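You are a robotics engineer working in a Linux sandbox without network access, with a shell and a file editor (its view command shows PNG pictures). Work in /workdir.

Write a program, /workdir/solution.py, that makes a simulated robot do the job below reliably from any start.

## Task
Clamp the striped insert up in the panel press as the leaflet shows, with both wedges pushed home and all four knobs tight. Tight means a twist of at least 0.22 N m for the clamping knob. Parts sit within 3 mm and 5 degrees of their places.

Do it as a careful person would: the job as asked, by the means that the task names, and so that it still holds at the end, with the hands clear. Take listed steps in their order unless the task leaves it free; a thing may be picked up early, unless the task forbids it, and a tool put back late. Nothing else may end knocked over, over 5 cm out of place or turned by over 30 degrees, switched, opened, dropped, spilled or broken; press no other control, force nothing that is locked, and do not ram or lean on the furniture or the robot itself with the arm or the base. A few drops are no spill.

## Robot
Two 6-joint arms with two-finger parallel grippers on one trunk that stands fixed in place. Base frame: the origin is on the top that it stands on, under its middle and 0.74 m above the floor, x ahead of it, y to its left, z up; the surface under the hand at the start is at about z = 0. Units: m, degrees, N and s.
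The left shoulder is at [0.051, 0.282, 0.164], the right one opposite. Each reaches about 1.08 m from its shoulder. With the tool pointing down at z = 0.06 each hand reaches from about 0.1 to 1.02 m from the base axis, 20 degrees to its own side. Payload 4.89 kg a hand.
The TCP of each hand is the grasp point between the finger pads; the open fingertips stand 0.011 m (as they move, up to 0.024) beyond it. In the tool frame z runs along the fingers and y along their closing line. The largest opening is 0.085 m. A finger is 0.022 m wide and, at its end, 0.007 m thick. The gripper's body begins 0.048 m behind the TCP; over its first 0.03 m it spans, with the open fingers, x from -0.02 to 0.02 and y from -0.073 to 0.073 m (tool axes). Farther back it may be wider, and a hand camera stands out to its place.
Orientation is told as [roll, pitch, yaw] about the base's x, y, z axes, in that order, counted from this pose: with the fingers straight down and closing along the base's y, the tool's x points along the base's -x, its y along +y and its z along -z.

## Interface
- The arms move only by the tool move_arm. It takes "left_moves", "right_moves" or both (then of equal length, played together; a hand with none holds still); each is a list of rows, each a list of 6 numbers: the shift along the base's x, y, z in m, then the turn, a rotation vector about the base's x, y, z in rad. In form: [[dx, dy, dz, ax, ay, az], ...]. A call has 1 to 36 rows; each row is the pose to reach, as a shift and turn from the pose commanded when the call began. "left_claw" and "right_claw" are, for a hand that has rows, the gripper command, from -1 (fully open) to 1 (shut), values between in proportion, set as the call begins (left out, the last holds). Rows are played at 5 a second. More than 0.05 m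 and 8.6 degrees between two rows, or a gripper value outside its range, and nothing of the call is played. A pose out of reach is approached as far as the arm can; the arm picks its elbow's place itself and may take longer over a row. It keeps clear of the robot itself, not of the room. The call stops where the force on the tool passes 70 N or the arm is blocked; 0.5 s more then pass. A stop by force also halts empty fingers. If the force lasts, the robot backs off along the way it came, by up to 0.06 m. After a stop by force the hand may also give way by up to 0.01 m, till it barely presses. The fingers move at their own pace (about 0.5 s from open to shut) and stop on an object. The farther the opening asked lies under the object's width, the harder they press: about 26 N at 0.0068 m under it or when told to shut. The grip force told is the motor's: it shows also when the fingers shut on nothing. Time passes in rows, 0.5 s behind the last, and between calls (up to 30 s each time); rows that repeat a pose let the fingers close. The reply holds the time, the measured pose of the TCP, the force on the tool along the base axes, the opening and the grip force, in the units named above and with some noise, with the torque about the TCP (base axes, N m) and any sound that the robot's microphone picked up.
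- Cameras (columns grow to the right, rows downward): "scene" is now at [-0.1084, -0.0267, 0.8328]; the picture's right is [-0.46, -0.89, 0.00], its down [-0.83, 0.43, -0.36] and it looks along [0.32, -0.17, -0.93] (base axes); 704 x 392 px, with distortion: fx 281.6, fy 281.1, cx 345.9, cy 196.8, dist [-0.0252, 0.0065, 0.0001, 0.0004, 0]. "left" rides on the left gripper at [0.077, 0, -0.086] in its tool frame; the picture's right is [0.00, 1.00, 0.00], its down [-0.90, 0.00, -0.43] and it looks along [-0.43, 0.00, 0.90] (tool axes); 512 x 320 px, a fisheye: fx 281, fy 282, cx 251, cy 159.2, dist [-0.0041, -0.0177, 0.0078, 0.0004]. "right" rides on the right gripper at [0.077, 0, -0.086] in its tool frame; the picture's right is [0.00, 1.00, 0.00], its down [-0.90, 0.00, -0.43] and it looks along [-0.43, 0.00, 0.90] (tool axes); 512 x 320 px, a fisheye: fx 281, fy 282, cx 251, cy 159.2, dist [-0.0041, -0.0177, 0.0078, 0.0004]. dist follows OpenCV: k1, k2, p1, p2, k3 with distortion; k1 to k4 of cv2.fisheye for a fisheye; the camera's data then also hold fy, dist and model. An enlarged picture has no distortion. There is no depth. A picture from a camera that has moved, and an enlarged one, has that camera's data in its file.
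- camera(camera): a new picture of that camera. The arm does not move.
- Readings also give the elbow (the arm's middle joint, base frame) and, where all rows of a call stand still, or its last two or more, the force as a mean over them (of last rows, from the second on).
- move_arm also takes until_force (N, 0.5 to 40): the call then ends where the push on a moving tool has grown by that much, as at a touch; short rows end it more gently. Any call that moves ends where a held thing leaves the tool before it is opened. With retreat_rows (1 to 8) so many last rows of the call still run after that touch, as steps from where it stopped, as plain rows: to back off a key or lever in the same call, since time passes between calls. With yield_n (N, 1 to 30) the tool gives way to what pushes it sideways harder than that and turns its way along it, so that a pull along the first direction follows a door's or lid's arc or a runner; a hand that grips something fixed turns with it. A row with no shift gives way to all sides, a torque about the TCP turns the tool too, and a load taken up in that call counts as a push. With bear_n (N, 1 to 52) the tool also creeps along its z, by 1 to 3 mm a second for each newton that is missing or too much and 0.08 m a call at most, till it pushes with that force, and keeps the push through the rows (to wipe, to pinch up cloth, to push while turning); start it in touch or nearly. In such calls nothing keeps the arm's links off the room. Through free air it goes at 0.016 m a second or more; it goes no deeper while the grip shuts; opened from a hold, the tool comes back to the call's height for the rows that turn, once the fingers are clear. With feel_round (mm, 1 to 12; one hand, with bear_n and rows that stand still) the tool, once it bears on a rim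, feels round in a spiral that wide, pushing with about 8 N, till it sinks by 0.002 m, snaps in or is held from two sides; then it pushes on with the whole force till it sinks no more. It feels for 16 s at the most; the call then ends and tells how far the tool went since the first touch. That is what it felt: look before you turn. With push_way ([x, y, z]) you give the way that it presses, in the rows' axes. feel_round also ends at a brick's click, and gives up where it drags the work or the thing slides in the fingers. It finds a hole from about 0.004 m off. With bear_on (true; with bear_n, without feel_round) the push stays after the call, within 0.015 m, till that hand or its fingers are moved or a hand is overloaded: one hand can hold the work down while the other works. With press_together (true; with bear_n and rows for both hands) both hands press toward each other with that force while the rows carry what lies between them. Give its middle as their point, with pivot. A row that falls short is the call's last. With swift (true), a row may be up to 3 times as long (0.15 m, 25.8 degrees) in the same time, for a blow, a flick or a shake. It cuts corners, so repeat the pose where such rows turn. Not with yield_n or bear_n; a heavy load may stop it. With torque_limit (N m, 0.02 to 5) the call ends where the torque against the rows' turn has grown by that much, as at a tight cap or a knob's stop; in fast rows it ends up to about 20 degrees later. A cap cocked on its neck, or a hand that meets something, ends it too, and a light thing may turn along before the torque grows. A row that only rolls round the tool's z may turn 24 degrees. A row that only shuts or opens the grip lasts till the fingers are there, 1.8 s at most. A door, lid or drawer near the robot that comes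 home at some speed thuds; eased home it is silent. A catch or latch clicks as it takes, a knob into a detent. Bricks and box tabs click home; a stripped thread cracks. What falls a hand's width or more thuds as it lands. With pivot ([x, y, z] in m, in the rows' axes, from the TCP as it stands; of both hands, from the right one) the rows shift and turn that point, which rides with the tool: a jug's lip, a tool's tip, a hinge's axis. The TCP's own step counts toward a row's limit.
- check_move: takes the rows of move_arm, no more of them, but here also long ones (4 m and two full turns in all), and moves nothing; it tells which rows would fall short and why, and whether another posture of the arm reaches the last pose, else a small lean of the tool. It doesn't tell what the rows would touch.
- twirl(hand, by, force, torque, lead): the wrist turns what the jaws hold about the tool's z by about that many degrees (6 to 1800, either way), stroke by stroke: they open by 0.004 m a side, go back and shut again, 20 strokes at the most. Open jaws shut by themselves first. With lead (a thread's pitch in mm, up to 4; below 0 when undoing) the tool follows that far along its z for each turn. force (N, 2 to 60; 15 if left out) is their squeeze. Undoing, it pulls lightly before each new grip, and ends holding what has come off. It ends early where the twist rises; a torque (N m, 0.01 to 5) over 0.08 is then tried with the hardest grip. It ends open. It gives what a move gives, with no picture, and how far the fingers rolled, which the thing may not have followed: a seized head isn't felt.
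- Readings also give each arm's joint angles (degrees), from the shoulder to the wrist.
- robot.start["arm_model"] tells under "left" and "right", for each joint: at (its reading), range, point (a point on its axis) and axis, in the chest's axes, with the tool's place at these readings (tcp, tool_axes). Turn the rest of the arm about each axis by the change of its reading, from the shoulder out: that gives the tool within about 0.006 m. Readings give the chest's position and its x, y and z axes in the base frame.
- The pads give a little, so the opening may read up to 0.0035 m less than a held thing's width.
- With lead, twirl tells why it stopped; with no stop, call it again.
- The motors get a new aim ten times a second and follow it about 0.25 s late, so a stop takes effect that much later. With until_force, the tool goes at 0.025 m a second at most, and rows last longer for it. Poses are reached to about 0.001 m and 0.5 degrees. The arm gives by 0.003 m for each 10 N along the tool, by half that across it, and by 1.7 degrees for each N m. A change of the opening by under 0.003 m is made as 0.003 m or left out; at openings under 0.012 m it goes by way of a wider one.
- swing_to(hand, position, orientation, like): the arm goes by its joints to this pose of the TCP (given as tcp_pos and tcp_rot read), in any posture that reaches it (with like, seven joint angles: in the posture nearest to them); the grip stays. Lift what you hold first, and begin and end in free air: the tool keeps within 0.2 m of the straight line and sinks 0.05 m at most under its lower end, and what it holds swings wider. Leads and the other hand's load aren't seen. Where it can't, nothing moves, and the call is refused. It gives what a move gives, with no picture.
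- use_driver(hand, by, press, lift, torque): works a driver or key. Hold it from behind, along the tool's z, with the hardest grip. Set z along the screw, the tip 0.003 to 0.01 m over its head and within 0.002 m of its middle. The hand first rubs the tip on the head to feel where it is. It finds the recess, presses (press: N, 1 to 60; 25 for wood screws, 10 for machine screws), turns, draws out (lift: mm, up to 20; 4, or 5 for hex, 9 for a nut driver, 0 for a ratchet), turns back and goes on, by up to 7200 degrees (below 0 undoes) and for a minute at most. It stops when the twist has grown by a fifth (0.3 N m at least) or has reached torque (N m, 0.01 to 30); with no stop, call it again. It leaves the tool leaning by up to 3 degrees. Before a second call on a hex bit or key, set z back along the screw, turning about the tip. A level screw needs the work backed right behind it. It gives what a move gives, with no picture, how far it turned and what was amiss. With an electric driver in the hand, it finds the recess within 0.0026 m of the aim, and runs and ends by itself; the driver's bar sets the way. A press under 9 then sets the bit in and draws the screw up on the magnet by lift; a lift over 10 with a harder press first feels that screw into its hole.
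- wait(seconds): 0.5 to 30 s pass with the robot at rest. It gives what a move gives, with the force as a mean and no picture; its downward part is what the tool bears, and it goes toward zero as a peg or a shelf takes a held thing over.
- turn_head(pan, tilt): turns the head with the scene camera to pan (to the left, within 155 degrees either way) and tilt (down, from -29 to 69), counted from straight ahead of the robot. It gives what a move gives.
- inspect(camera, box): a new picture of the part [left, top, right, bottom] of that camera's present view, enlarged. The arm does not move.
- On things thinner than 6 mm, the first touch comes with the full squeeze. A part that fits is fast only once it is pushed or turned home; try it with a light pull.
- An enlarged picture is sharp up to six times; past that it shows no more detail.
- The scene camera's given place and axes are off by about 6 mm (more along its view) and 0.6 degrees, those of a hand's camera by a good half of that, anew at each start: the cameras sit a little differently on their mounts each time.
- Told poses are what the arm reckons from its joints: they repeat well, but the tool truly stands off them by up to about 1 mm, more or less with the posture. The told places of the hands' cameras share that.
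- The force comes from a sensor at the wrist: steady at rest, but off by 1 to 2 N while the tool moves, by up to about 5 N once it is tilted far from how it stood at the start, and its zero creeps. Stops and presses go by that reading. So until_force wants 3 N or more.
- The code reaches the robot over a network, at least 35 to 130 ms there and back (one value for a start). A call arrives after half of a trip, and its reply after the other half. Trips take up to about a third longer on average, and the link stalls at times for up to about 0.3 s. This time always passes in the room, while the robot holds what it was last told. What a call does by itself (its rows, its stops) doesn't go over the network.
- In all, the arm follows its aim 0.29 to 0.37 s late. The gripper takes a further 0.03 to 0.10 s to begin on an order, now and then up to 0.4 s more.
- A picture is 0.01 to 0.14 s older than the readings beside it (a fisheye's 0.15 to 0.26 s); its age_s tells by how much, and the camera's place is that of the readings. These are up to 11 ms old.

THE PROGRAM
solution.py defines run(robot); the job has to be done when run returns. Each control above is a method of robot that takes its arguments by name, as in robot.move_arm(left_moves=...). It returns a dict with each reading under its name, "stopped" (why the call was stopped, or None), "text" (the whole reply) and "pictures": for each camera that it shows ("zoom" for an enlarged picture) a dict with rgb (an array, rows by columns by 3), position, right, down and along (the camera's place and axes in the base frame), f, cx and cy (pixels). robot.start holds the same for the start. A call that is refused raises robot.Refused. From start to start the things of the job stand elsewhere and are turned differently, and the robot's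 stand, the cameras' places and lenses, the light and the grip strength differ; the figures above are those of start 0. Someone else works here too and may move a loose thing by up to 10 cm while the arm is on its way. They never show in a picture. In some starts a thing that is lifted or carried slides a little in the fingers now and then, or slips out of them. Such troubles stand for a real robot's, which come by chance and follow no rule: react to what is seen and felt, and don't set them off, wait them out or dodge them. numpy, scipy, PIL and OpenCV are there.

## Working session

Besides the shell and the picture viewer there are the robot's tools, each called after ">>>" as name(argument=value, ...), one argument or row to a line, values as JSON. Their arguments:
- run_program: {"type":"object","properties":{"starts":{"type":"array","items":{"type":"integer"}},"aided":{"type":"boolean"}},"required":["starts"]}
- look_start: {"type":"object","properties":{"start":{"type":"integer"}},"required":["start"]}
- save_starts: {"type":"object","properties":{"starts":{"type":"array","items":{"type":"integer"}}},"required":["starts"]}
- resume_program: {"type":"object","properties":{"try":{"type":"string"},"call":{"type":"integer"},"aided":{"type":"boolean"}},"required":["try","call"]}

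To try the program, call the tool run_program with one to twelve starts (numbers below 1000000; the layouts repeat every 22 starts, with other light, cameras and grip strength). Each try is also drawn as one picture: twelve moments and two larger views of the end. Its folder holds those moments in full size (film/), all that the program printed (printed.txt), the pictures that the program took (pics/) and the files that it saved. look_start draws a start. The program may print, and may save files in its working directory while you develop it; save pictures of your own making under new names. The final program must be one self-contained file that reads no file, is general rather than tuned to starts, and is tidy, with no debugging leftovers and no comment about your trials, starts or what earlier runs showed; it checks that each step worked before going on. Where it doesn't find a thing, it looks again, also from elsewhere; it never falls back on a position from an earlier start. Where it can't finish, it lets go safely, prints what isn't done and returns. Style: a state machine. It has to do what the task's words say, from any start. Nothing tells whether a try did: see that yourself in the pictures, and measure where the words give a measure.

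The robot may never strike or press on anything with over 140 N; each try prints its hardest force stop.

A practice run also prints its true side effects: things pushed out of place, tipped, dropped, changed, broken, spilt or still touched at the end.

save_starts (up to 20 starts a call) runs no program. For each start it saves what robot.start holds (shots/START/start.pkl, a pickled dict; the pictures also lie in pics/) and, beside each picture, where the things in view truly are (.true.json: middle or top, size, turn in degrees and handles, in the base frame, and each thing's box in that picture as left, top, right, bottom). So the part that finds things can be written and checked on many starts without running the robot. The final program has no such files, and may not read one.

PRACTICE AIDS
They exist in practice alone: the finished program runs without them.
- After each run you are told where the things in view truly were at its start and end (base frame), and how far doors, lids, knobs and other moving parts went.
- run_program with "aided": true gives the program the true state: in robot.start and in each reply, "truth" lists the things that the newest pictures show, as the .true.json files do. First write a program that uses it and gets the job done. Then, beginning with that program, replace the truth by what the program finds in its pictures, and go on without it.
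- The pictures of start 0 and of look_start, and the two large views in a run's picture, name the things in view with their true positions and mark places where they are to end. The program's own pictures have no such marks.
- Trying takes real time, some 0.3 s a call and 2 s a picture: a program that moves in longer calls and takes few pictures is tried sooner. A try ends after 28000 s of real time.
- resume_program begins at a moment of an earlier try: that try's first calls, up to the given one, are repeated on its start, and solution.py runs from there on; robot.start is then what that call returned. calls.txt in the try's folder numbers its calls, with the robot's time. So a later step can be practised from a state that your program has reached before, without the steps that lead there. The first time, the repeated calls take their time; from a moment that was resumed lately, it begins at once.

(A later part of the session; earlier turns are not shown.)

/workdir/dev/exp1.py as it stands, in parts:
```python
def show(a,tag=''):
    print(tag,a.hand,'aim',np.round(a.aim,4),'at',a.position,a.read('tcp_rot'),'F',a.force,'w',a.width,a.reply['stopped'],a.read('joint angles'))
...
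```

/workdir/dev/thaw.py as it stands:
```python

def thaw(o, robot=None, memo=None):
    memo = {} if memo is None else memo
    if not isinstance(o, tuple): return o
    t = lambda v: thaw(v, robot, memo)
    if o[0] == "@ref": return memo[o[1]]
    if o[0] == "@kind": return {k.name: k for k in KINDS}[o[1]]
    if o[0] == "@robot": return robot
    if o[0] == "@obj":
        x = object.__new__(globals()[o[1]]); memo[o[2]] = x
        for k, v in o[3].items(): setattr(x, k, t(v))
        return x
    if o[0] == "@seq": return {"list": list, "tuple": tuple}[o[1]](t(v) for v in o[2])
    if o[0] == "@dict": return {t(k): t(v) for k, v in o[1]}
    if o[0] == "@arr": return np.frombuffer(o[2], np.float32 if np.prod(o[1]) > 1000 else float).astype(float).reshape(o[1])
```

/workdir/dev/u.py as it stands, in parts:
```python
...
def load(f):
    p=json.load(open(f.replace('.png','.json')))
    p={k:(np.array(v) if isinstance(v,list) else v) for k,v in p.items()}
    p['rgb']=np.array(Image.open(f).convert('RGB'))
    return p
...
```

```bash
cd /workdir && ls runs/018_start13 | head -30; grep -n "# 594 " -B28 -A10 runs/018_start13/log.txt | cut -c1-260
```

```text
calls.txt
film
film.png
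log.txt
look_1003.pkl
look_1006.pkl
look_1009.pkl
look_101.pkl
look_1014.pkl
look_1017.pkl
look_1020.pkl
look_1032.pkl
look_1035.pkl
look_1038.pkl
look_1041.pkl
look_1044.pkl
look_1047.pkl
look_1050.pkl
look_1053.pkl
look_1056.pkl
look_1064.pkl
look_1067.pkl
look_1070.pkl
look_1073.pkl
look_1076.pkl
look_1079.pkl
look_1082.pkl
look_1085.pkl
look_1088.pkl
look_109.pkl
1177-   fit find_strays d [-2.06  0.33 -6.24  0.   -0.48  9.93] sup 0.28 187
1178-   fit find_strays d [ 1.52 -7.82 -2.3   0.   19.72  6.43] sup 0.47 192
1179-   fit find_strays d [ 0.11 -0.05 -0.39  0.   -0.86  0.2 ] sup 0.46 192
1180-   fit find_strays d [ -5.01   5.09 -11.87   0.   -50.21   3.51] sup 0.38 178
1181-   fit find_strays d [-0.66  0.02  0.1   0.   -5.53 10.66] sup 0.39 175
1182-   scan washer [0.3206 0.1606] found [(array([  0.3198,   0.1693,   0.0063,   0.    ,  -0.7219, -31.9936]), np.float64(1.0)), (array([0.2028, 0.0131, 0.    , 0.    , 0.    , 0.    ]), np.float64(1.0)), (array([0.4024, 0.0087, 0.    , 0.    , 0.    , 0.   
1183-   truth [([0.202, 0.012, 0.002], -108.0, 0, [0.0, 0.003]), ([0.408, -0.059, 0.06], -91.0, 0, [0.058, 0.061]), ([0.32, 0.17, 0.008], -90.0, 32, [0.0, 0.015]), ([0.402, 0.008, 0.002], -97.0, 0, [0.0, 0.003])]
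1184-== approach washer call 574 t 932 cpu 147
1185-   # 576 l 15 [  0.3198   0.1766   0.1137 -90.    ] 0.038  err [-0.5 -0.4 -0.1] [0.0, 0.1] F [-0.5  0.9 -1. ] w 0.0384 
1186-   # 577 inspect {'camera': 'left', 'box': [187, 90, 316, 208]}
1187-== close_in washer call 577 t 942 cpu 147
1188-   # 579 l 7 [  0.3199   0.1765   0.0587 -90.    ] 0.038  err [-0.5 -0.4  0.5] [0.0, 0.1] F [-0.5  0.8  0.2] w 0.0384 
1189-== pick washer call 579 t 944 cpu 147
1190-   # 580 l 8 [  0.3199   0.1765   0.0287 -90.    ]  {'until_force': 6.0} err [-0.2 -0.7 -0. ] [0.0, 0.2] F [-0.5  0.4 -0.3] w 0.0384 
1191-   # 581 l 1 [  0.3199   0.1765   0.0287 -90.    ] 0.0  err [-0.6 -0.5  0.4] [0.0, 0.2] F [ 0.2  0.4 -0.1] w 0.0227 
1192-   # 582 l 4 [  0.3199   0.1765   0.0487 -90.    ]   err [-0.7 -0.7 -0.1] [0.0, 0.2] F [-0.3  0.4 -0.6] w 0.0227 
1193-== put_aside washer call 582 t 949 cpu 147
1194-   # 584 l 18 [0.3138 0.2407 0.0678 0.    ]   err [-0.7 -0.6  0.4] [0.0, -0.1] F [ 0.   0.  -0.2] w 0.0227 
1195-   # 585 l 19 [ 0.3131  0.2401  0.0128 -0.1   ]  {'until_force': 6.0} err [ 0.4  0.1 15.5] [0.0, 0.0] F [-0.6  0.9 -0.3] w 0.0227 stopped in row 16 (left hand): the force on the tool changed by as much as was asked; the commanded pose now lies on the row'
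1196-   # 586 l 1 [ 0.3135  0.2402  0.0283 -0.2   ] 0.0347  err [0. 0. 0.] [0.0, 0.0] F [-0.5  1.  -0.7] w 0.0348 
1197-   # 587 l 9 [ 0.3135  0.2402  0.115  -0.2   ]   err [-0.7 -0.4  0.7] [0.0, 0.0] F [-0.5  0.6 -0.6] w 0.0348 
1198-== approach washer call 587 t 962 cpu 148
1199-   # 589 l 3 [ 0.3208  0.2402  0.1089 -0.2   ] 0.038  err [ 0.5  0.9 -0.6] [0.0, 0.0] F [-1.   0.9 -0.3] w 0.0376 
1200-   # 590 inspect {'camera': 'left', 'box': [184, 78, 314, 199]}
1201-== close_in washer call 590 t 963 cpu 149
1202-   # 592 l 6 [0.3212 0.2403 0.0539 0.    ] 0.038  err [ 0.  -0.4  0.1] [0.1, 0.1] F [-0.2  1.  -0.5] w 0.0376 
1203-== pick washer call 592 t 966 cpu 149
1204-   # 593 l 8 [0.3212 0.2403 0.0239 0.    ]  {'until_force': 6.0} err [ 0.4 -0.4  0.3] [0.1, 0.1] F [-0.6  1.2  0. ] w 0.0376 
1205:   # 594 l 1 [0.3212 0.2403 0.0239 0.    ] 0.0  err [ 0.7 -0.7  2.6] [0.1, 0.2] F [0.8 0.  2.1] w 0.0 stopped in row 1 (left hand): the force on the tool passed its limit at 315 N (the readings are from after the stop); the commanded pose is now the me
1206-pick: the fingers didn't shut on the washer
1207-== recover washer call 594 t 969 cpu 149
1208-   # 596 l 9 [0.3235 0.2387 0.115  0.4   ]   err [-0.2  0.1  0.4] [0.2, -0.1] F [-1.1  0.4 -1. ] w 0.0 
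1209-== search washer call 596 t 973 cpu 149
1210-   # 598 l 5 [0.3208 0.2402 0.22   0.    ] 0.085  err [-0.1  0.   0.4] [0.1, -0.4] F [-1.1  1.1 -1.1] w 0.0852 
1211-   # 599 inspect {'camera': 'left', 'box': [132, 0, 369, 209]}
1212-   # 601 l 4 [0.2808 0.2902 0.22   0.    ]   err [ 0.2 -0.4  0.4] [0.1, -0.4] F [-0.6  0.6 -0.8] w 0.0852 
1213-   # 602 inspect {'camera': 'left', 'box': [101, 19, 324, 233]}
1214-   # 604 l 5 [0.2808 0.1902 0.22   0.    ]   err [-0.1  0.1  0.7] [0.1, -0.2] F [-0.3  0.8 -0.5] w 0.0852 
1215-   # 605 inspect {'camera': 'left', 'box': [177, 19, 400, 233]}
```

```bash
cd /workdir && grep -n "# 278 " -B8 -A12 runs/018_start13/log.txt | cut -c1-300; echo; grep -n "# 240 " -B8 -A12 runs/018_start15/log.txt | cut -c1-300
```

```text
455-   fit fit_held d [-0.05 -0.    0.03  0.   -0.06  0.  ] sup 1.0 52
456-   fit fit_held d [ 0.05  0.    0.07  0.01 -0.03  0.  ] sup 1.0 50
457-   fit fit_held d [-0.13 -0.01  0.12 -0.    0.2   0.  ] sup 0.88 56
458-   fit fit_held d [-0.12 -0.01  1.28 -0.02  1.63  0.  ] sup 1.0 50
459-   fit fit_held d [-0.09  0.    0.89  0.    1.11  0.  ] sup 1.0 50
460-   fit fit_held d [-0.05 -0.    0.78 -0.    0.79  0.  ] sup 0.89 53
461-   fit press_in d [-0.22 -0.15  0.    0.01  0.    0.  ] sup 0.82 130
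462-   # 277 r 3 [  0.2332  -0.1088   0.0708 -89.9703]   err [ 0.1 -0.3 -0.8] [0.0, 0.0] F [-1.   0.4  0.4] w 0.02 
463:   # 278 r 7 [  0.2331  -0.1085   0.0508 -89.9703]  {'until_force': 6.0} err [ 0.6 -0.6  5.5] [0.0, 0.0] F [0.2 0.4 0.9] w 0.02 stopped in row 7 (right hand): the force on the tool passed its limit at 70 N (the readings are from after the stop); the commanded pose is now the me
464-== let_go pressure bar call 278 t 480 cpu 65
465-   # 279 r 1 [  0.2337  -0.1091   0.0563 -90.2   ] 0.024  err [-0.3 -0.1  0.1] [0.0, 0.0] F [-1.   0.7  0.5] w 0.0237 
466-   # 280 r 6 [  0.2337  -0.1091   0.115  -90.2   ]   err [-1.  -0.3  0.2] [0.0, 0.0] F [0.2 0.2 0.9] w 0.0237 
467-== push_up pressure bar call 280 t 483 cpu 65
468-   # 282 r 7 [  0.2055  -0.1201   0.0717 -90.0518] 0.0  err [ 0.3  0.1 -0.3] [0.0, 0.0] F [-0.5 -0.2  1.4] w 0.0 
469-   # 283 r 5 [  0.2055  -0.1201   0.0517 -90.0518]  {'until_force': 6.0} err [ 0.6 -0.  -0.4] [0.0, 0.0] F [-0.5 -0.4  0.1] w 0.0 
470-   # 284 r 6 [  0.2228  -0.1201   0.0517 -90.0518]  {'until_force': 15.0} err [-1.6  0.1 -0.2] [-0.3, 0.1] F [-8.5  0.6  2. ] w 0.0 
471-   # 285 r 1 [  0.2148  -0.1201   0.0517 -90.0518]   err [ 1.1 -0.  -0.2] [0.0, 0.0] F [-0.5  0.1  0. ] w 0.0 
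472-   # 286 r 7 [  0.2148  -0.1201   0.115  -90.0518]   err [0.7 0.2 0.1] [0.0, 0.0] F [-0.8  0.3 -0.4] w 0.0 
473-== check pressure bar call 286 t 492 cpu 65
474-   # 287 inspect {'camera': 'right', 'box': [245, 0, 348, 268]}
475-   fit press_in d [-0.2  -0.12  0.   -0.02  0.    0.  ] sup 1.0 179

401-   # 237 r 3 [  0.2332  -0.1091   0.0738 -90.1069]   err [ 0.5  0.4 -0.1] [-0.2, 0.0] F [-0.5 -0.6 -0.3] w 0.0201 
402-   # 238 inspect {'camera': 'right', 'box': [175, 0, 325, 245]}
403-   fit fit_held d [-0.    0.04 -0.07 -0.    0.01  0.  ] sup 1.0 50
404-   fit fit_held d [-0.11  0.04  0.02 -0.    0.15  0.  ] sup 1.0 50
405-   fit fit_held d [-0.02  0.04 -0.19 -0.   -0.07  0.  ] sup 1.0 50
406-   fit fit_held d [-0.07  0.05  0.29  0.01  0.44  0.  ] sup 1.0 49
407-   fit press_in d [ 0.2  -0.    0.   -0.04  0.    0.  ] sup 0.8 114
408-   # 239 r 3 [  0.2333  -0.1088   0.0719 -90.0991]   err [ 0.5  0.2 -0.4] [-0.2, 0.0] F [-0.6 -0.6 -0.2] w 0.0201 
409:   # 240 r 7 [  0.2327  -0.109    0.0519 -90.0991]  {'until_force': 6.0} err [0.6 0.2 4.3] [0.2, 0.0] F [ 0.  -0.2 -0.2] w 0.0201 stopped in row 7 (right hand): the force on the tool passed its limit at 70 N (the readings are from after the stop); the commanded pose is now the me
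410-== let_go pressure bar call 240 t 474 cpu 55
411-   # 241 r 1 [  0.2333  -0.1088   0.0562 -90.1   ] 0.0241  err [-0.2  0.  -0.2] [0.1, 0.0] F [-1.7 -0.5  0.3] w 0.0238 
412-   # 242 r 6 [  0.2333  -0.1088   0.115  -90.1   ]   err [-0.5 -0.4 -0.1] [0.2, 0.0] F [-0.2 -0.7 -0.3] w 0.0241 
413-== push_up pressure bar call 242 t 478 cpu 55
414-   # 244 r 7 [  0.2049  -0.1199   0.0717 -90.1754] 0.0  err [-0.1 -0.2  0.4] [0.1, 0.0] F [-0.4 -0.6  0.3] w 0.0 
415-   # 245 r 5 [  0.2049  -0.1199   0.0517 -90.1754]  {'until_force': 6.0} err [ 0.1  0.1 -0. ] [0.1, 0.0] F [-0.4 -0.7  0.2] w 0.0 
416-   # 246 r 6 [  0.2222  -0.1199   0.0517 -90.1754]  {'until_force': 15.0} err [-1.4 -0.3 -0. ] [-0.1, 0.0] F [-6.2 -0.4  1.3] w 0.0 
417-   # 247 r 1 [  0.2142  -0.1199   0.0517 -90.1754]   err [ 0.5 -0.2  0.1] [0.2, 0.0] F [ 0.2 -0.7  0.1] w 0.0 
418-   # 248 r 7 [  0.2142  -0.1199   0.115  -90.1754]   err [ 0.  -0.4 -0.3] [0.2, 0.0] F [ 0.  -0.7 -0.1] w 0.0 
419-== check pressure bar call 248 t 487 cpu 55
420-   # 249 inspect {'camera': 'right', 'box': [245, 0, 348, 269]}
421-   fit press_in d [ 0.08 -0.14  0.   -0.03  0.    0.  ] sup 0.93 122
```

```bash
cd /workdir && for s in 1 2 4 11 13 14 15 16 18 19; do echo "--- $s"; grep -A3 "== pick washer" runs/018_start$s/log.txt | grep -v "^--" | grep -v "==" | awk 'NR%3!=0' | cut -c1-150 | grep -v "0.03[0-9][0-9] " ; done
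```

```text
--- 1
   # 508 r 1 [ 0.21    0.0761  0.0239 60.    ] 0.0  err [0.5 0.3 0.4] [0.0, -0.2] F [-0.5 -0.8  4. ] w 0.0231 
   # 551 r 1 [ 0.388  -0.0598  0.0619 45.    ] 0.0  err [ 0.4 -0.4  1. ] [0.0, -0.3] F [-1.1 -0.4  3.7] w 0.0 
   # 583 r 1 [ 0.4106 -0.0695  0.053   0.    ] 0.0  err [0.1 0.5 0.4] [0.0, 0.0] F [-0.4 -0.1  1.2] w 0.0239 
   # 596 r 1 [ 0.4567  0.1398  0.0239 30.    ] 0.0  err [-0.1 -0.8  0.3] [0.0, -0.1] F [-0.2 -0.2  1.1] w 0.0235 
--- 2
   # 621 l 8 [  0.3561  -0.0922   0.0619 -90.    ]  {'until_force': 6.0} err [0.6 0.1 0.4] [0.0, 0.2] F [ 0.2 -0.1 -0.4] w 0.038 
   # 622 l 1 [  0.3561  -0.0922   0.0619 -90.    ] 0.0  err [0.6 0.1 0.5] [0.0, 0.2] F [ 0.4 -0.1 -0.1] w 0.0232 
   # 673 l 1 [ 0.4479 -0.1437  0.0239  0.    ] 0.0  err [ 0.2 -0.3  0.5] [0.0, -0.1] F [-0.1 -0.1  1.7] w 0.0239 
--- 4
--- 11
--- 13
   # 581 l 1 [  0.3199   0.1765   0.0287 -90.    ] 0.0  err [-0.6 -0.5  0.4] [0.0, 0.2] F [ 0.2  0.4 -0.1] w 0.0227 
   # 594 l 1 [0.3212 0.2403 0.0239 0.    ] 0.0  err [ 0.7 -0.7  2.6] [0.1, 0.2] F [0.8 0.  2.1] w 0.0 stopped in row 1 (left hand): the force on the t
   # 611 l 8 [0.324  0.2369 0.0239 0.    ]  {'until_force': 6.0} err [-0.2  0.4  0.4] [0.1, -0.2] F [-0.6  0.8  0.2] w 0.038 
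   # 612 l 1 [0.324  0.2369 0.0239 0.    ] 0.0  err [-0.4  0.4  2.6] [0.1, -0.1] F [-2.7  1.1  8.5] w 0.0 
   # 631 l 1 [0.3238 0.2374 0.0239 0.    ] 0.0  err [ 0.1 -0.3 -0.1] [-0.1, 0.0] F [-0.4  0.6 -0.1] w 0.0227 
   # 649 l 8 [  0.2028   0.0129   0.0239 -90.    ]  {'until_force': 6.0} err [-0.1 -0.3 -0.2] [-0.2, 0.0] F [0.  1.1 0.2] w 0.038 
   # 650 l 1 [  0.2028   0.0129   0.0239 -90.    ] 0.0  err [-0.1 -0.3 -0.1] [-0.2, 0.0] F [-0.2  0.8  0.5] w 0.0241 
   # 669 l 1 [  0.4021   0.0088   0.0239 -90.    ] 0.0  err [-0.1 -0.   0.1] [0.2, -0.1] F [ 0.   0.9 -0.1] w 0.0 
   # 687 l 1 [   0.4219    0.0087    0.0239 -105.    ] 0.0  err [ 0.4  0.7 -0.2] [-0.3, 0.3] F [-0.1  0.  -0.4] w 0.0 stopped in row 1 (left hand): th
   # 704 l 8 [ 0.4569 -0.0007  0.0239  0.    ]  {'until_force': 6.0} err [ 0.  -0.4  0.1] [0.2, -0.1] F [-0.8  0.2  0.1] w 0.038 
   # 705 l 1 [ 0.4569 -0.0007  0.0239  0.    ] 0.0  err [ 0.  -0.4  0.2] [0.2, -0.1] F [-0.9  0.1  0.6] w 0.0227 
--- 14
--- 15
   # 511 l 1 [  0.212    0.0209   0.0239 -75.    ] 0.0  err [ 0.3 -0.6  0. ] [-0.2, 0.1] F [-0.2 -0.6  0.7] w 0.0241 
   # 549 l 1 [  0.3284   0.1392   0.0279 -90.    ] 0.0  err [ 0.4 -0.3  0.5] [-0.1, 0.0] F [-0.7 -0.4 -0.5] w 0.0228 
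   # 561 l 8 [  0.3351   0.0897   0.0239 -30.    ]  {'until_force': 6.0} err [ 0.1  0.2 -0.2] [0.0, 0.0] F [-0.6  0.8 -0.8] w 0.038 
   # 562 l 1 [  0.3351   0.0897   0.0239 -30.    ] 0.0  err [0.2 0.2 0.4] [0.0, 0.0] F [-0.7 -0.1  2. ] w 0.0238 
--- 16
--- 18
--- 19
```

```bash
cd /workdir && grep -v "fit find_strays" runs/018_start13/log.txt | awk '/# 606 |# 608 /{p=1} p{print} /# 706 /{exit}' | cut -c1-250 | grep -v inspect | grep -E "scan|truth|== pick|pick:|0\.0239|== search" | head -60; grep -n "^59[2-6]\b\|^68[6-8]\b" runs/018_start13/calls.txt | cut -c1-300
```

```text
== pick washer call 610 t 989 cpu 156
   # 611 l 8 [0.324  0.2369 0.0239 0.    ]  {'until_force': 6.0} err [-0.2  0.4  0.4] [0.1, -0.2] F [-0.6  0.8  0.2] w 0.038 
   # 612 l 1 [0.324  0.2369 0.0239 0.    ] 0.0  err [-0.4  0.4  2.6] [0.1, -0.1] F [-2.7  1.1  8.5] w 0.0 
pick: the fingers didn't shut on the washer
== search washer call 615 t 997 cpu 156
   scan washer [0.3237 0.2373] found [(array([0.3237, 0.2373, 0.    , 0.    , 0.    , 0.    ]), np.float64(1.0)), (array([0.4024, 0.0087, 0.    , 0.    , 0.    , 0.    ]), np.float64(1.0))]
   truth [([0.324, 0.237, 0.002], 0.0, 0, [0.0, 0.003]), ([0.402, 0.008, 0.002], -97.0, 0, [0.0, 0.003])]
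== pick washer call 629 t 1013 cpu 164
   # 630 l 8 [0.3238 0.2374 0.0239 0.    ]  {'until_force': 6.0} err [ 0.1 -0.3 -0.1] [-0.1, 0.0] F [-0.5  0.4 -0.1] w 0.0384 
   # 631 l 1 [0.3238 0.2374 0.0239 0.    ] 0.0  err [ 0.1 -0.3 -0.1] [-0.1, 0.0] F [-0.4  0.6 -0.1] w 0.0227 
== pick washer call 648 t 1038 cpu 165
   # 649 l 8 [  0.2028   0.0129   0.0239 -90.    ]  {'until_force': 6.0} err [-0.1 -0.3 -0.2] [-0.2, 0.0] F [0.  1.1 0.2] w 0.038 
   # 650 l 1 [  0.2028   0.0129   0.0239 -90.    ] 0.0  err [-0.1 -0.3 -0.1] [-0.2, 0.0] F [-0.2  0.8  0.5] w 0.0241 
== pick washer call 667 t 1062 cpu 166
   # 668 l 8 [  0.4021   0.0088   0.0239 -90.    ]  {'until_force': 6.0} err [-0.2 -0.   0.1] [0.2, -0.1] F [-0.5  0.8  0.2] w 0.0376 
   # 669 l 1 [  0.4021   0.0088   0.0239 -90.    ] 0.0  err [-0.1 -0.   0.1] [0.2, -0.1] F [ 0.   0.9 -0.1] w 0.0 
pick: the fingers didn't shut on the washer
== search washer call 671 t 1070 cpu 166
   scan washer [0.4024 0.0087] found [(array([0.4221, 0.009 , 0.    , 0.    , 0.    , 0.    ]), np.float64(1.0))]
   truth [([0.408, -0.059, 0.06], -91.0, 0, [0.058, 0.061]), ([0.2, -0.06, 0.06], -15.0, 0, [0.058, 0.061]), ([0.422, 0.008, 0.002], -71.0, 0, [0.0, 0.003])]
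== pick washer call 685 t 1087 cpu 173
   # 686 l 8 [   0.4219    0.0087    0.0239 -105.    ]  {'until_force': 6.0} err [0.5 0.7 0. ] [-0.3, 0.3] F [-0.6  0.5  0.1] w 0.0384 
   # 687 l 1 [   0.4219    0.0087    0.0239 -105.    ] 0.0  err [ 0.4  0.7 -0.2] [-0.3, 0.3] F [-0.1  0.  -0.4] w 0.0 stopped in row 1 (left hand): the held thing left the tool; the commanded pose is now the measured one
pick: the fingers didn't shut on the washer
== search washer call 689 t 1094 cpu 173
   scan washer [0.4221 0.009 ] found [(array([ 0.4571, -0.0008,  0.    ,  0.    ,  0.    ,  0.    ]), np.float64(1.0))]
   truth [([0.408, -0.059, 0.06], -91.0, 0, [0.058, 0.061]), ([0.2, -0.06, 0.06], -15.0, 0, [0.058, 0.061]), ([0.457, -0.001, 0.002], -77.0, 0, [0.0, 0.003])]
== pick washer call 703 t 1112 cpu 180
   # 704 l 8 [ 0.4569 -0.0007  0.0239  0.    ]  {'until_force': 6.0} err [ 0.  -0.4  0.1] [0.2, -0.1] F [-0.8  0.2  0.1] w 0.038 
   # 705 l 1 [ 0.4569 -0.0007  0.0239  0.    ] 0.0  err [ 0.  -0.4  0.2] [0.2, -0.1] F [-0.9  0.1  0.6] w 0.0227 
592:592 965.7 s move_arm
593:593 968.0 s move_arm
594:594 969.2 s move_arm
595:595 970.3 s wait
596:596 972.8 s move_arm
686:686 1088.9 s move_arm
687:687 1090.0 s move_arm
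688:688 1091.0 s wait
```

```bash
cd /workdir && for r in 017 018; do for d in runs/${r}_start*; do grep -B1 "== let_go pressure bar" $d/log.txt | grep "#" | cut -c1-215 | sed "s|^|${d#runs/} |"; done; done; sed -n 275,280p runs/018_start13/calls.txt
```

```text
017_start0    # 219 r 7 [  0.2332  -0.0585   0.0508 -90.068 ]  {'until_force': 6.0} err [ 0.1 -0.6  5.4] [0.0, 0.1] F [-0.2 -0.7  1. ] w 0.0199 stopped in row 7 (right hand): the force on the tool changed by as much as was ask
017_start1    # 227 r 7 [ 0.2334 -0.0812  0.0518 89.9819]  {'until_force': 6.0} err [0.1 0.6 4.5] [-0.2, 0.1] F [-0.5  0.   1.4] w 0.0199 stopped in row 7 (right hand): the force on the tool changed by as much as was asked; th
017_start12    # 191 l 7 [  0.2323  -0.0591   0.0517 -90.0567]  {'until_force': 6.0} err [ 0.4 -0.8  4.4] [0.2, 0.1] F [0.5 0.4 0.7] w 0.0201 stopped in row 7 (left hand): the force on the tool changed by as much as was asked; 
017_start17    # 287 r 7 [ 0.233  -0.1304  0.0538 90.1297]  {'until_force': 6.0} err [-0.3 -0.3  2.5] [-0.4, -0.4] F [-0.1  0.5  0.5] w 0.0202 stopped in row 7 (right hand): the force on the tool changed by as much as was asked
017_start5    # 212 r 7 [  0.2333  -0.0593   0.0519 -89.9082]  {'until_force': 6.0} err [-0.1  0.2  4.2] [0.0, -0.1] F [-0.5 -0.5  2.2] w 0.0199 stopped in row 7 (right hand): the force on the tool changed by as much as was as
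017_start6    # 227 r 7 [  0.2327  -0.1088   0.0518 -90.1105]  {'until_force': 6.0} err [ 0.9 -0.7  4.3] [0.1, 0.2] F [-0.4 -0.7  0.5] w 0.02 stopped in row 7 (right hand): the force on the tool changed by as much as was asked
017_start7    # 221 r 7 [ 0.2328 -0.1312  0.0526 90.1417]  {'until_force': 6.0} err [ 0.2 -0.2  3.6] [-0.1, -0.2] F [ 0.2 -0.5  0.9] w 0.02 stopped in row 7 (right hand): the force on the tool changed by as much as was asked; 
017_start8    # 239 r 7 [  0.2328  -0.059    0.0519 -90.0323]  {'until_force': 6.0} err [ 0.2 -0.3  4.2] [0.0, 0.0] F [-0.4  0.3  0.4] w 0.0199 stopped in row 7 (right hand): the force on the tool changed by as much as was ask
017_start9    # 248 r 7 [  0.2342  -0.108    0.053  -90.2173]  {'until_force': 6.0} err [-0.5 -0.1  4. ] [-0.1, 0.2] F [0.4 0.8 0.4] w 0.0201 stopped in row 7 (right hand): the force on the tool changed by as much as was asked
018_start1    # 260 r 7 [ 0.2332 -0.0816  0.0528 89.9573]  {'until_force': 6.0} err [0.6 0.3 3.6] [0.2, -0.1] F [-0.6 -0.5  1.6] w 0.0199 stopped in row 7 (right hand): the force on the tool changed by as much as was asked; th
018_start13    # 278 r 7 [  0.2331  -0.1085   0.0508 -89.9703]  {'until_force': 6.0} err [ 0.6 -0.6  5.5] [0.0, 0.0] F [0.2 0.4 0.9] w 0.02 stopped in row 7 (right hand): the force on the tool passed its limit at 70 N (the read
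018_start14    # 243 r 7 [  0.2329  -0.0579   0.0506 -89.9309]  {'until_force': 6.0} err [ 0.3 -0.8  5.9] [0.0, 0.0] F [ 0.5 -0.4  1.3] w 0.0199 stopped in row 7 (right hand): the force on the tool changed by as much as was ask
018_start15    # 240 r 7 [  0.2327  -0.109    0.0519 -90.0991]  {'until_force': 6.0} err [0.6 0.2 4.3] [0.2, 0.0] F [ 0.  -0.2 -0.2] w 0.0201 stopped in row 7 (right hand): the force on the tool passed its limit at 70 N (the re
018_start18    # 377 r 7 [ 0.2332 -0.1312  0.0505 90.1246]  {'until_force': 6.0} err [0.6 1.2 6. ] [0.0, 0.3] F [ 0.8 -0.7  1.6] w 0.0198 stopped in row 7 (right hand): the force on the tool changed by as much as was asked; the
018_start19    # 280 r 7 [ 0.2336 -0.1317  0.0524 90.1074]  {'until_force': 6.0} err [-0.6  0.5  3.7] [0.1, -0.4] F [-0.1  0.1  1.6] w 0.0199 stopped in row 7 (right hand): the force on the tool changed by as much as was asked;
018_start2    # 313 r 7 [ 0.2336 -0.1316  0.0523 90.1038]  {'until_force': 6.0} err [-0.3  0.2  4.1] [-0.1, 0.2] F [-1.2  0.   1.6] w 0.0201 stopped in row 7 (right hand): the force on the tool changed by as much as was asked;
275 476.8 s move_arm
276 476.9 s inspect
277 478.4 s move_arm
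278 480.4 s move_arm
279 481.4 s move_arm
280 483.3 s move_arm
```

```bash
cd /workdir && grep -h "passed its limit" runs/*/log.txt | cut -c1-200 | head -20; grep -h "passed its limit" runs/018_start13/log.txt | head -2 | cut -c1-400
```

```text
   # 247 l 18 [  0.6      0.1929   0.115  -71.9311] 0.0334  err [-0.3 -2.9 78.5] F [-5.5 -1.7  3.7] w 0.0281 stopped in row 17 (left hand): the force on the tool passed its limit at 109 N (the reading
approach: the arm was stopped on its way: stopped in row 17 (left hand): the force on the tool passed its limit at 109 N (the readings are from after the stop); the commanded pose is now the measured 
   # 252 l 3 [  0.5996   0.19     0.24   -72.5   ] 0.085  err [ 0.3 -1.   6.1] F [-1.2 -0.5  0.5] w 0.0784 stopped in row 3 (left hand): the force on the tool passed its limit at 70 N (the readings ar
search: the arm was stopped on its way: stopped in row 3 (left hand): the force on the tool passed its limit at 70 N (the readings are from after the stop); the commanded pose is now the measured one
   # 201 r 7 [ 0.2336 -0.1306  0.0507 90.119 ]  {'until_force': 6.0} err [-0.8 -1.1  7.2] F [-0.7 -0.5 -0.6] w 0.0202 stopped in row 7 (right hand): the force on the tool passed its limit at 70 N (the
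   # 239 l 21 [ 0.5928  0.1557  0.12   26.5362] 0.03  err [ 0.4  1.5 38.6] F [ 0.1 -0.1  0.4] w 0.0302 stopped in row 20 (left hand): the force on the tool passed its limit at 114 N (the readings are 
approach: the arm was stopped on its way: stopped in row 20 (left hand): the force on the tool passed its limit at 114 N (the readings are from after the stop); the commanded pose is now the measured 
   # 247 l 5 [ 0.5917  0.157   0.12   26.5768] 0.03  err [-0.4 -0.1 33. ] F [-0.1  0.1  0.2] w 0.0299 stopped in row 4 (left hand): the force on the tool passed its limit at 168 N (the readings are fr
approach: the arm was stopped on its way: stopped in row 4 (left hand): the force on the tool passed its limit at 168 N (the readings are from after the stop); the commanded pose is now the measured o
   # 207 r 7 [  0.2333  -0.1081   0.0521 -89.9194]  {'until_force': 6.0} err [-0.5 -0.2  4.3] [-0.1, 0.0] F [-0.5 -0.1  0.3] w 0.0201 stopped in row 7 (right hand): the force on the tool passed its li
   # 278 r 7 [  0.2331  -0.1085   0.0508 -89.9703]  {'until_force': 6.0} err [ 0.6 -0.6  5.5] [0.0, 0.0] F [0.2 0.4 0.9] w 0.02 stopped in row 7 (right hand): the force on the tool passed its limit at
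   # 594 l 1 [0.3212 0.2403 0.0239 0.    ] 0.0  err [ 0.7 -0.7  2.6] [0.1, 0.2] F [0.8 0.  2.1] w 0.0 stopped in row 1 (left hand): the force on the tool passed its limit at 315 N (the readings are fr
   # 240 r 7 [  0.2327  -0.109    0.0519 -90.0991]  {'until_force': 6.0} err [0.6 0.2 4.3] [0.2, 0.0] F [ 0.  -0.2 -0.2] w 0.0201 stopped in row 7 (right hand): the force on the tool passed its limit 
   # 278 r 7 [  0.2331  -0.1085   0.0508 -89.9703]  {'until_force': 6.0} err [ 0.6 -0.6  5.5] [0.0, 0.0] F [0.2 0.4 0.9] w 0.02 stopped in row 7 (right hand): the force on the tool passed its limit at 70 N (the readings are from after the stop); the commanded pose is now the me
   # 594 l 1 [0.3212 0.2403 0.0239 0.    ] 0.0  err [ 0.7 -0.7  2.6] [0.1, 0.2] F [0.8 0.  2.1] w 0.0 stopped in row 1 (left hand): the force on the tool passed its limit at 315 N (the readings are from after the stop); the commanded pose is now the me
```

```bash
cd /workdir && cat dev/slips.py; python3 dev/slips.py 017 | cut -c1-200 | head -70
```

```text
# python3 dev/slips.py RUN: troubles per start, with the time since the last pick
import sys,re,glob
for f in sorted(glob.glob(f'/workdir/runs/{sys.argv[1]}_start*/log.txt'),key=lambda f:int(re.search(r'start(\d+)',f)[1])):
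    L=open(f).read().splitlines(); st=re.search(r'start(\d+)',f)[1]
    picks=sum(l.startswith('== pick') for l in L); out=[]; kind='';t0=0;last=None
    for i,l in enumerate(L):
        m=re.match(r'== (\w+) (.*?) ?call (\d+) t (\d+)',l)
        if m:
            kind,call,t=m[2],m[3],int(m[4])
            if m[1]=='pick': t0=t
        if re.match(r'[a-z_]+: ',l) or l.startswith(('Done','Not done','Traceback')):
            nxt=next((re.search(r' t (\d+)',x)[1] for x in L[i:] if x.startswith('== ')),t)
            s=f"{l[:70]} [{kind.split(' ')[0]}]"
            if s!=last: out.append(f"   {call:>4} +{int(nxt)-t0}s {s}")
            else: out[-1]+=' *'
            last=s
    print('start',st,'picks',picks,'t',t); print('\n'.join(out))
start 0 picks 21 t 1010
    413 +4s pick: the fingers didn't shut on the knob [knob] * * * * * *
    543 +18s Not done: a knob isn't in place; a knob isn't in place; a knob isn't i [knob]
start 1 picks 8 t 998
     87 +28s seat: the walnut strip doesn't go down [walnut]
    262 +56s approach: no hand can get at a wedge [wedge] *
    337 +124s approach: the wedge isn't where it was seen [wedge]
    354 +205s approach: no hand can get at a wedge [wedge] * * *
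    670 +538s Not done: a wedge isn't in place; a caul isn't in place; a caul isn't  [wedge]
start 3 picks 4 t 649
    131 +12s carry: the arm was stopped on its way: stopped in row 33 (right hand): [walnut]
    145 +79s approach: the walnut strip isn't where it was seen [walnut] * * * * *
    240 +407s Not done: a walnut strip isn't in place; a maple stave isn't in place; [walnut]
start 5 picks 17 t 1018
     81 +7s carry: the arm was stopped on its way: stopped in row 4 (right hand):  [walnut]
    285 +2s pick: the fingers met something beside the caul [caul]
    315 +5s pick: the hand was stopped: stopped in row 4 (left hand): the held thi [caul]
    410 +14s seat: the washer doesn't show in the hand as it should [washer]
    420 +30s approach: the washer isn't where it was seen [washer] * * * * *
    513 +334s Not done: a washer isn't in place; a knob isn't in place; a knob isn't [washer]
start 6 picks 22 t 1069
    114 +3s pick: the fingers didn't shut on the padauk stave [padauk]
    416 +3s pick: the fingers didn't shut on the knob [knob] * * * * * *
    545 +17s Not done: a knob isn't in place; a knob isn't in place; a knob isn't i [knob]
start 7 picks 21 t 1030
    166 +73s approach: the maple stave isn't where it was seen [maple]
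    417 +4s pick: the fingers didn't shut on the knob [knob] * * * * * *
    546 +16s Not done: a knob isn't in place; a knob isn't in place; a knob isn't i [knob]
start 8 picks 22 t 1158
     81 +4s pick: the fingers didn't shut on the walnut strip [walnut]
    146 +48s approach: no hand can get at a walnut strip [walnut]
    438 +4s pick: the fingers didn't shut on the knob [knob] * * * * * *
    573 +24s Not done: a knob isn't in place; a knob isn't in place; a knob isn't i [knob]
start 9 picks 23 t 1000
    124 +5s pick: the hand was stopped: stopped in row 4 (left hand): the held thi [padauk]
    199 +5s pick: the hand was stopped: stopped in row 4 (right hand): the held th [maple]
    442 +4s pick: the fingers didn't shut on the knob [knob] * * * * * *
    571 +17s Not done: a knob isn't in place; a knob isn't in place; a knob isn't i [knob]
start 10 picks 5 t 656
    171 +11s seat: the maple stave doesn't show in the hand as it should [maple]
    174 +18s put_aside: the arm was stopped on its way: stopped in row 9 (left hand [maple]
    188 +77s approach: the maple stave isn't where it was seen [maple] * * * *
    265 +330s Not done: a maple stave isn't in place; a pressure bar isn't in place; [maple]
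start 11 picks 3 t 294
     52 +3s pick: the fingers met something beside the maple stave [maple]
    142 +65s close_in: the left arm was stopped on its way aside [padauk]
    145 +68s search: the left arm was stopped on its way aside [padauk] * * * * *
    163 +89s finish: the left arm was stopped on its way aside [padauk] * * * *
    176 +104s Not done: a padauk stave isn't in place; a walnut strip isn't in place [padauk]
start 12 picks 21 t 953
    381 +4s pick: the fingers didn't shut on the knob [knob] * * * * * *
    509 +17s Not done: a knob isn't in place; a knob isn't in place; a knob isn't i [knob]
start 17 picks 25 t 1114
     56 +8s carry: the arm was stopped on its way: stopped in row 9 (right hand):  [maple]
     68 +5s pick: the maple stave doesn't show in the hand as it should [maple]
    153 +24s seat: the padauk stave doesn't go down [padauk]
    263 +6s carry: the arm was stopped on its way: stopped in row 6 (right hand):  [pressure]
    488 +4s pick: the fingers didn't shut on the knob [knob] * * * * * *
    617 +17s Not done: a knob isn't in place; a knob isn't in place; a knob isn't i [knob]
```

```bash
cd /workdir && for s in 1 2 4 11 13 14 15 16 18 19; do echo "--- $s"; grep -E "^[a-z_]+: " runs/018_start$s/log.txt | cut -c1-120 | uniq -c | head -24; done
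```

```text
--- 1
      3 carry: injected slip
      1 seat: the caul doesn't show in the hand as it should
      3 carry: injected slip
      1 pick: the fingers didn't shut on the washer
      1 approach: the washer isn't where it was seen
      2 approach: no hand can get at a washer
      1 approach: the washer isn't where it was seen
      2 search: no washer is in sight
--- 2
      4 carry: injected slip
      2 draw_clear: the wedge can't be drawn clear
      6 carry: injected slip
      1 approach: the knob isn't where it was seen
      1 search: no knob is in sight
      1 approach: the knob isn't where it was seen
      2 approach: no hand can get at a knob
      1 search: no knob is in sight
--- 4
      1 carry: injected slip
      1 seat: the walnut strip has tipped in the fingers
      8 seat: the walnut strip doesn't go down
--- 11
      5 carry: injected slip
      9 approach: no hand can get at a pressure bar
--- 13
      1 carry: injected slip
      1 carry: the arm was stopped on its way: stopped in row 13 (right hand): the held thing left the tool; the commanded pose 
      1 approach: the wedge isn't where it was seen
      4 carry: injected slip
      1 approach: the washer isn't where it was seen
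      4 pick: the fingers didn't shut on the washer
      2 carry: injected slip
      3 search: no knob is in sight
--- 14
      1 carry: injected slip
      1 pick: the hand was stopped: stopped in row 4 (right hand): the held thing left the tool; the commanded pose is now the m
      4 carry: injected slip
--- 15
      6 carry: injected slip
      1 approach: the washer isn't where it was seen
      2 carry: injected slip
      1 approach: no hand can get at a knob
      2 search: no knob is in sight
--- 16
      1 carry: injected slip
      1 seat: the maple stave doesn't show in the hand as it should
     11 put_aside: there is no room to set the maple stave down
--- 18
      1 approach: the padauk stave isn't where it was seen
      1 carry: injected slip
      1 seat: the padauk stave doesn't go down
      3 carry: injected slip
      9 approach: the wedge isn't where it was seen
      1 carry: the arm was stopped on its way: stopped in row 6 (right hand): the held thing left the tool; the commanded pose i
      2 carry: injected slip
      2 approach: the caul isn't where it was seen
      1 approach: no hand can get at a caul
      6 approach: the caul isn't where it was seen
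--- 19
      1 approach: no hand can get at a walnut strip
      1 seat: the maple stave doesn't show in the hand as it should
      1 carry: injected slip
      1 pick: the hand was stopped: stopped in row 4 (left hand): the held thing left the tool; the commanded pose is now the me
      1 carry: injected slip
      1 approach: the wedge isn't where it was seen
      1 approach: no hand can get at a wedge
      1 approach: the wedge isn't where it was seen
      4 approach: no hand can get at a wedge
      1 pick: the fingers didn't shut on the wedge
```

```bash
cd /workdir
for s in 2 13 14 15; do echo "--- $s"; awk '/== carry knob/{p=1} p' runs/018_start$s/log.txt | grep -E "dropped at|scan knob|truth" | grep -A2 "dropped at" | cut -c1-420; done
```

```text
--- 2
   dropped at [  0.2009  -0.0602   0.1158 101.9016]
   scan knob [ 0.2013 -0.0609] found [(array([ 0.1021,  0.1383,  0.    , -2.7628,  0.    ,  0.    ]), np.float64(0.96))]
   truth [([0.059, -0.174, 0.012], 23.0, 0, [0.0, 0.024])]
   dropped at [ 0.1813 -0.0221  0.1209 38.1707]
   scan knob [ 0.1809 -0.022 ] found []
   truth [([0.059, -0.174, 0.012], 23.0, 0, [0.0, 0.024])]
--- 13
   dropped at [  0.2022  -0.0588   0.117  102.    ]
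   scan knob [ 0.2021 -0.0588] found [(array([ 0.1136,  0.0247,  0.    , 24.0584,  0.    ,  0.    ]), np.float64(0.97))]
   truth [([0.114, 0.024, 0.012], -36.0, 0, [0.0, 0.024]), ([0.272, -0.104, 0.05], 90.0, 180, [0.038, 0.062])]
   dropped at [  0.3975  -0.1725   0.1204 167.5102]
   scan knob [ 0.3978 -0.1728] found []
   truth [([0.38, -0.151, 0.055], -130.0, 90, [0.03, 0.081]), ([0.272, -0.104, 0.05], 90.0, 180, [0.038, 0.062])]
--- 14
   dropped at [  0.1995  -0.01     0.1159 105.2671]
   scan knob [ 0.1993 -0.01  ] found [(array([  0.1998,  -0.0098,   0.0685, -14.664 ,   0.    ,   0.    ]), np.float64(0.97))]
   truth [([0.2, -0.13, 0.074], -156.0, 0, [0.062, 0.086]), ([0.408, -0.01, 0.074], -163.0, 0, [0.062, 0.086])]
--- 15
   dropped at [ 0.2466  0.0405  0.0764 50.3931]
   scan knob [0.2465 0.0408] found [(array([ 0.2131,  0.2385,  0.    , 23.0476,  0.    ,  0.    ]), np.float64(1.0)), (array([  0.4568,  -0.0715,   0.    , -21.1206,   0.    ,   0.    ]), np.float64(0.97)), (array([ 0.2477,  0.04  ,  0.    , -9.6623,  0.    ,  0.    ]), np.float64(0.96))]
   truth [([0.213, 0.24, 0.012], 26.0, 0, [0.0, 0.024]), ([0.247, 0.041, 0.012], -70.0, 0, [0.0, 0.024])]
   dropped at [  0.4074  -0.1804   0.1159 176.0701]
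   scan knob [ 0.4076 -0.1809] found []
   truth [([0.2, -0.06, 0.074], 42.0, 0, [0.062, 0.086])]
```

```bash
cd /workdir && cat dev/lib.py | head -60; cat mont.py; grep -n "dropped at" -A14 runs/018_start13/log.txt | grep -v "fit " | tail -16 | cut -c1-150;  grep -E "inspect|scan knob" runs/018_start15/log.txt | awk '/scan knob/{print prev2, "|", prev, "|", substr($0,1,60)} {prev2=prev; prev=substr($0,1,18)}' | tail -32
```

```text
import glob,sys,time
sys.path.insert(0,'/workdir/dev');sys.path.insert(0,'/workdir')
from u import load,truth,rect,tri,onz
from PIL import Image
exec(''.join(open(f).read() for f in sorted(glob.glob('/workdir/src/*.py'))))
np.set_printoptions(precision=4,suppress=True,linewidth=170)
def draw(view,edges,state,im=None,col=(0,255,0)):
    if im is None: im=view.rgb.astype(np.uint8).copy()
    for a in view.project(posed(state,edges.points[~edges.lower])):
        if abs(a).max()<2000: cv2.circle(im,(int(round(a[0])),int(round(a[1]))),0,col,-1)
    return im
import pickle
KN={k.name:k for k in KINDS}
def getlook(f):
    L=pickle.load(open(f,'rb')); v=View.__new__(View); v.__dict__.update(L['view'])
    v.rgb=v.rgb.astype(np.float32); v.logs=np.log(cv2.GaussianBlur(v.rgb,(0,0),0.7)+20); v.cover=[Prism(*c) for c in v.cover]
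    L['view']=v
    if L['load']: L['load']=Part(KN[L['load'][0]],*L['load'][1:])
    for k in ('seated','loose'): L[k]=[Part(KN[p[0]],*p[1:]) for p in L[k]]
    return L
def draw2(view,edges,state,im=None,col=(0,255,0)):
    if im is None: im=view.rgb.astype(np.uint8).copy()
    P=posed(state,edges.points); n=posed(state,edges.points+edges.normals)-P
    k=view.shows(P)&(~edges.lower|(((view.eye-P)*n).sum(1)>.003))
    for a in view.project(P[k]): cv2.circle(im,(int(round(a[0])),int(round(a[1]))),1,col,-1)
    return im
exec(open('/workdir/dev/thaw.py').read())
def getstate(f): return thaw(pickle.load(open(f,'rb')))
import sys
from PIL import Image
def mont(files,out,cols=2,scale=1):
    ims=[Image.open(f).convert('RGB') for f in files]
    if scale!=1: ims=[i.resize((int(i.width*scale),int(i.height*scale)),Image.LANCZOS) for i in ims]
    w=max(i.width for i in ims);h=max(i.height for i in ims)
    rows=(len(ims)+cols-1)//cols
    W=Image.new('RGB',(w*cols,h*rows))
    for k,i in enumerate(ims): W.paste(i,((k%cols)*w,(k//cols)*h))
    W.save(out)
if __name__=='__main__':
    mont(sys.argv[4:],sys.argv[1],int(sys.argv[2]),float(sys.argv[3]))
1527-   # 738 l 5 [ 0.1385 -0.0517  0.22   45.    ]   err [ 0.   0.1 -0.7] [-0.1, 0.1] F [-0.4  1.2 -0.8] w 0.0852 
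1528-   # 739 inspect {'camera': 'left', 'box': [95, 18, 328, 236]}
1529-   # 741 l 6 [ 0.2092 -0.1224  0.22   45.    ]   err [ 0.5 -0.2 -0.8] [0.0, 0.1] F [-1.   1.3 -0.4] w 0.0852 
1530-   # 742 inspect {'camera': 'left', 'box': [174, 18, 407, 236]}
--
1753:   dropped at [  0.3975  -0.1725   0.1204 167.5102]
1754-carry: injected slip
1755-== recover knob call 850 t 1404 cpu 203
1756-   # 852 r 2 [  0.3978  -0.1728   0.1203 167.7   ]   err [-0.2  0.  -0.1] [-0.1, 0.3] F [-1.2  0.9  0.6] w 0.0 
1757-== search knob call 852 t 1406 cpu 203
1758-   # 854 r 11 [  0.3978  -0.1728   0.22   135.    ] 0.085  err [-0.6  0.  -0.1] [-0.3, 0.2] F [-0.3  0.4  0.2] w 0.0852 
1759-   # 855 inspect {'camera': 'right', 'box': [128, 0, 375, 212]}
1760-   # 857 r 4 [  0.3907  -0.2364   0.22   135.    ]   err [-0.2 -0.1  0.1] [0.0, 0.0] F [-0.3  0.6  0.5] w 0.0852 
1761-   # 858 inspect {'camera': 'right', 'box': [94, 17, 328, 236]}
1762-   # 860 r 5 [  0.4614  -0.1657   0.22   135.    ]   err [-0.1  0.4  0.1] [0.0, 0.0] F [-0.7  0.7  0.5] w 0.0852 
1763-   # 861 inspect {'camera': 'right', 'box': [174, 17, 407, 235]}
   # 832 inspect { |    # 835 inspect { |    scan knob [ 0.2591 -0.5175] found []
   # 849 inspect { |    # 852 inspect { |    scan knob [ 0.3037 -0.1202] found []
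   # 858 inspect { |    # 861 inspect { |    scan knob [ 0.3031 -0.3202] found []
   # 867 inspect { |    # 870 inspect { |    scan knob [0.3043 0.0798] found []
   # 876 inspect { |    # 879 inspect { |    scan knob [ 0.3025 -0.5202] found []
   # 886 inspect { |    # 889 inspect { |    scan knob [0.3049 0.2798] found []
   # 895 inspect { |    # 898 inspect { |    scan knob [ 0.0837 -0.1195] found []
   # 909 inspect { |    # 912 inspect { |    scan knob [ 0.0831 -0.3195] found []
   # 918 inspect { |    # 921 inspect { |    scan knob [0.0836 0.0796] found []
   # 921 inspect { |    scan knob [0.08 |    scan knob [ 0.0844 -0.5204] found []
   # 931 inspect { |    # 934 inspect { |    scan knob [0.0833 0.2796] found []
   # 940 inspect { |    # 943 inspect { |    scan knob [ 0.5237 -0.1209] found []
   # 949 inspect { |    # 952 inspect { |    scan knob [ 0.5231 -0.3209] found []
   # 958 inspect { |    # 961 inspect { |    scan knob [0.5243 0.0791] found []
   # 967 inspect { |    # 970 inspect { |    scan knob [ 0.5225 -0.5209] found []
   # 979 inspect { |    # 982 inspect { |    scan knob [0.5249 0.2791] found []
   # 994 inspect { |    # 997 inspect { |    scan knob [ 0.2591 -0.5175] found []
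   # 1011 inspect  |    # 1014 inspect  |    scan knob [ 0.3037 -0.1202] found []
   # 1020 inspect  |    # 1023 inspect  |    scan knob [ 0.3031 -0.3202] found []
   # 1029 inspect  |    # 1032 inspect  |    scan knob [0.3043 0.0798] found []
   # 1038 inspect  |    # 1041 inspect  |    scan knob [ 0.3025 -0.5202] found []
   # 1048 inspect  |    # 1051 inspect  |    scan knob [0.3049 0.2798] found []
   # 1057 inspect  |    # 1060 inspect  |    scan knob [ 0.0837 -0.1195] found []
   # 1071 inspect  |    # 1074 inspect  |    scan knob [ 0.0831 -0.3195] found []
   # 1080 inspect  |    # 1083 inspect  |    scan knob [0.0836 0.0796] found []
   # 1083 inspect  |    scan knob [0.08 |    scan knob [ 0.0844 -0.5204] found []
   # 1093 inspect  |    # 1096 inspect  |    scan knob [0.0833 0.2796] found []
   # 1102 inspect  |    # 1105 inspect  |    scan knob [ 0.5237 -0.1209] found []
   # 1111 inspect  |    # 1114 inspect  |    scan knob [ 0.5231 -0.3209] found []
   # 1120 inspect  |    # 1123 inspect  |    scan knob [0.5243 0.0791] found []
   # 1129 inspect  |    # 1132 inspect  |    scan knob [ 0.5225 -0.5209] found []
   # 1141 inspect  |    # 1144 inspect  |    scan knob [0.5249 0.2791] found []
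```

```bash
cd /workdir && cat > dev/show.py <<'E'
# python3 dev/show.py OUT COLS SCALE RUN_START:call ...
import sys,pickle,numpy as np
from PIL import Image
out,cols,scale=sys.argv[1],int(sys.argv[2]),float(sys.argv[3]); ims=[]
for a in sys.argv[4:]:
    r,c=a.split(':'); crop=None
    if '@' in c: c,crop=c.split('@'); crop=[int(v) for v in crop.split(',')]
    im=Image.fromarray(pickle.load(open(f'/workdir/runs/{r}/look_{c}.pkl','rb'))['view']['rgb'])
    if crop: im=im.crop(crop).resize((512,512),Image.LANCZOS)
    ims.append(im.resize((int(im.width*scale),int(im.height*scale)),Image.LANCZOS))
w=max(i.width for i in ims);h=max(i.height for i in ims)
W=Image.new('RGB',(w*cols,h*((len(ims)+cols-1)//cols)))
for k,i in enumerate(ims): W.paste(i,((k%cols)*w,(k//cols)*h))
W.save(out)
E
python3 dev/show.py /tmp/a.png 3 1 018_start13:855 018_start13:861 018_start15:832
```

```text
(no output)
```

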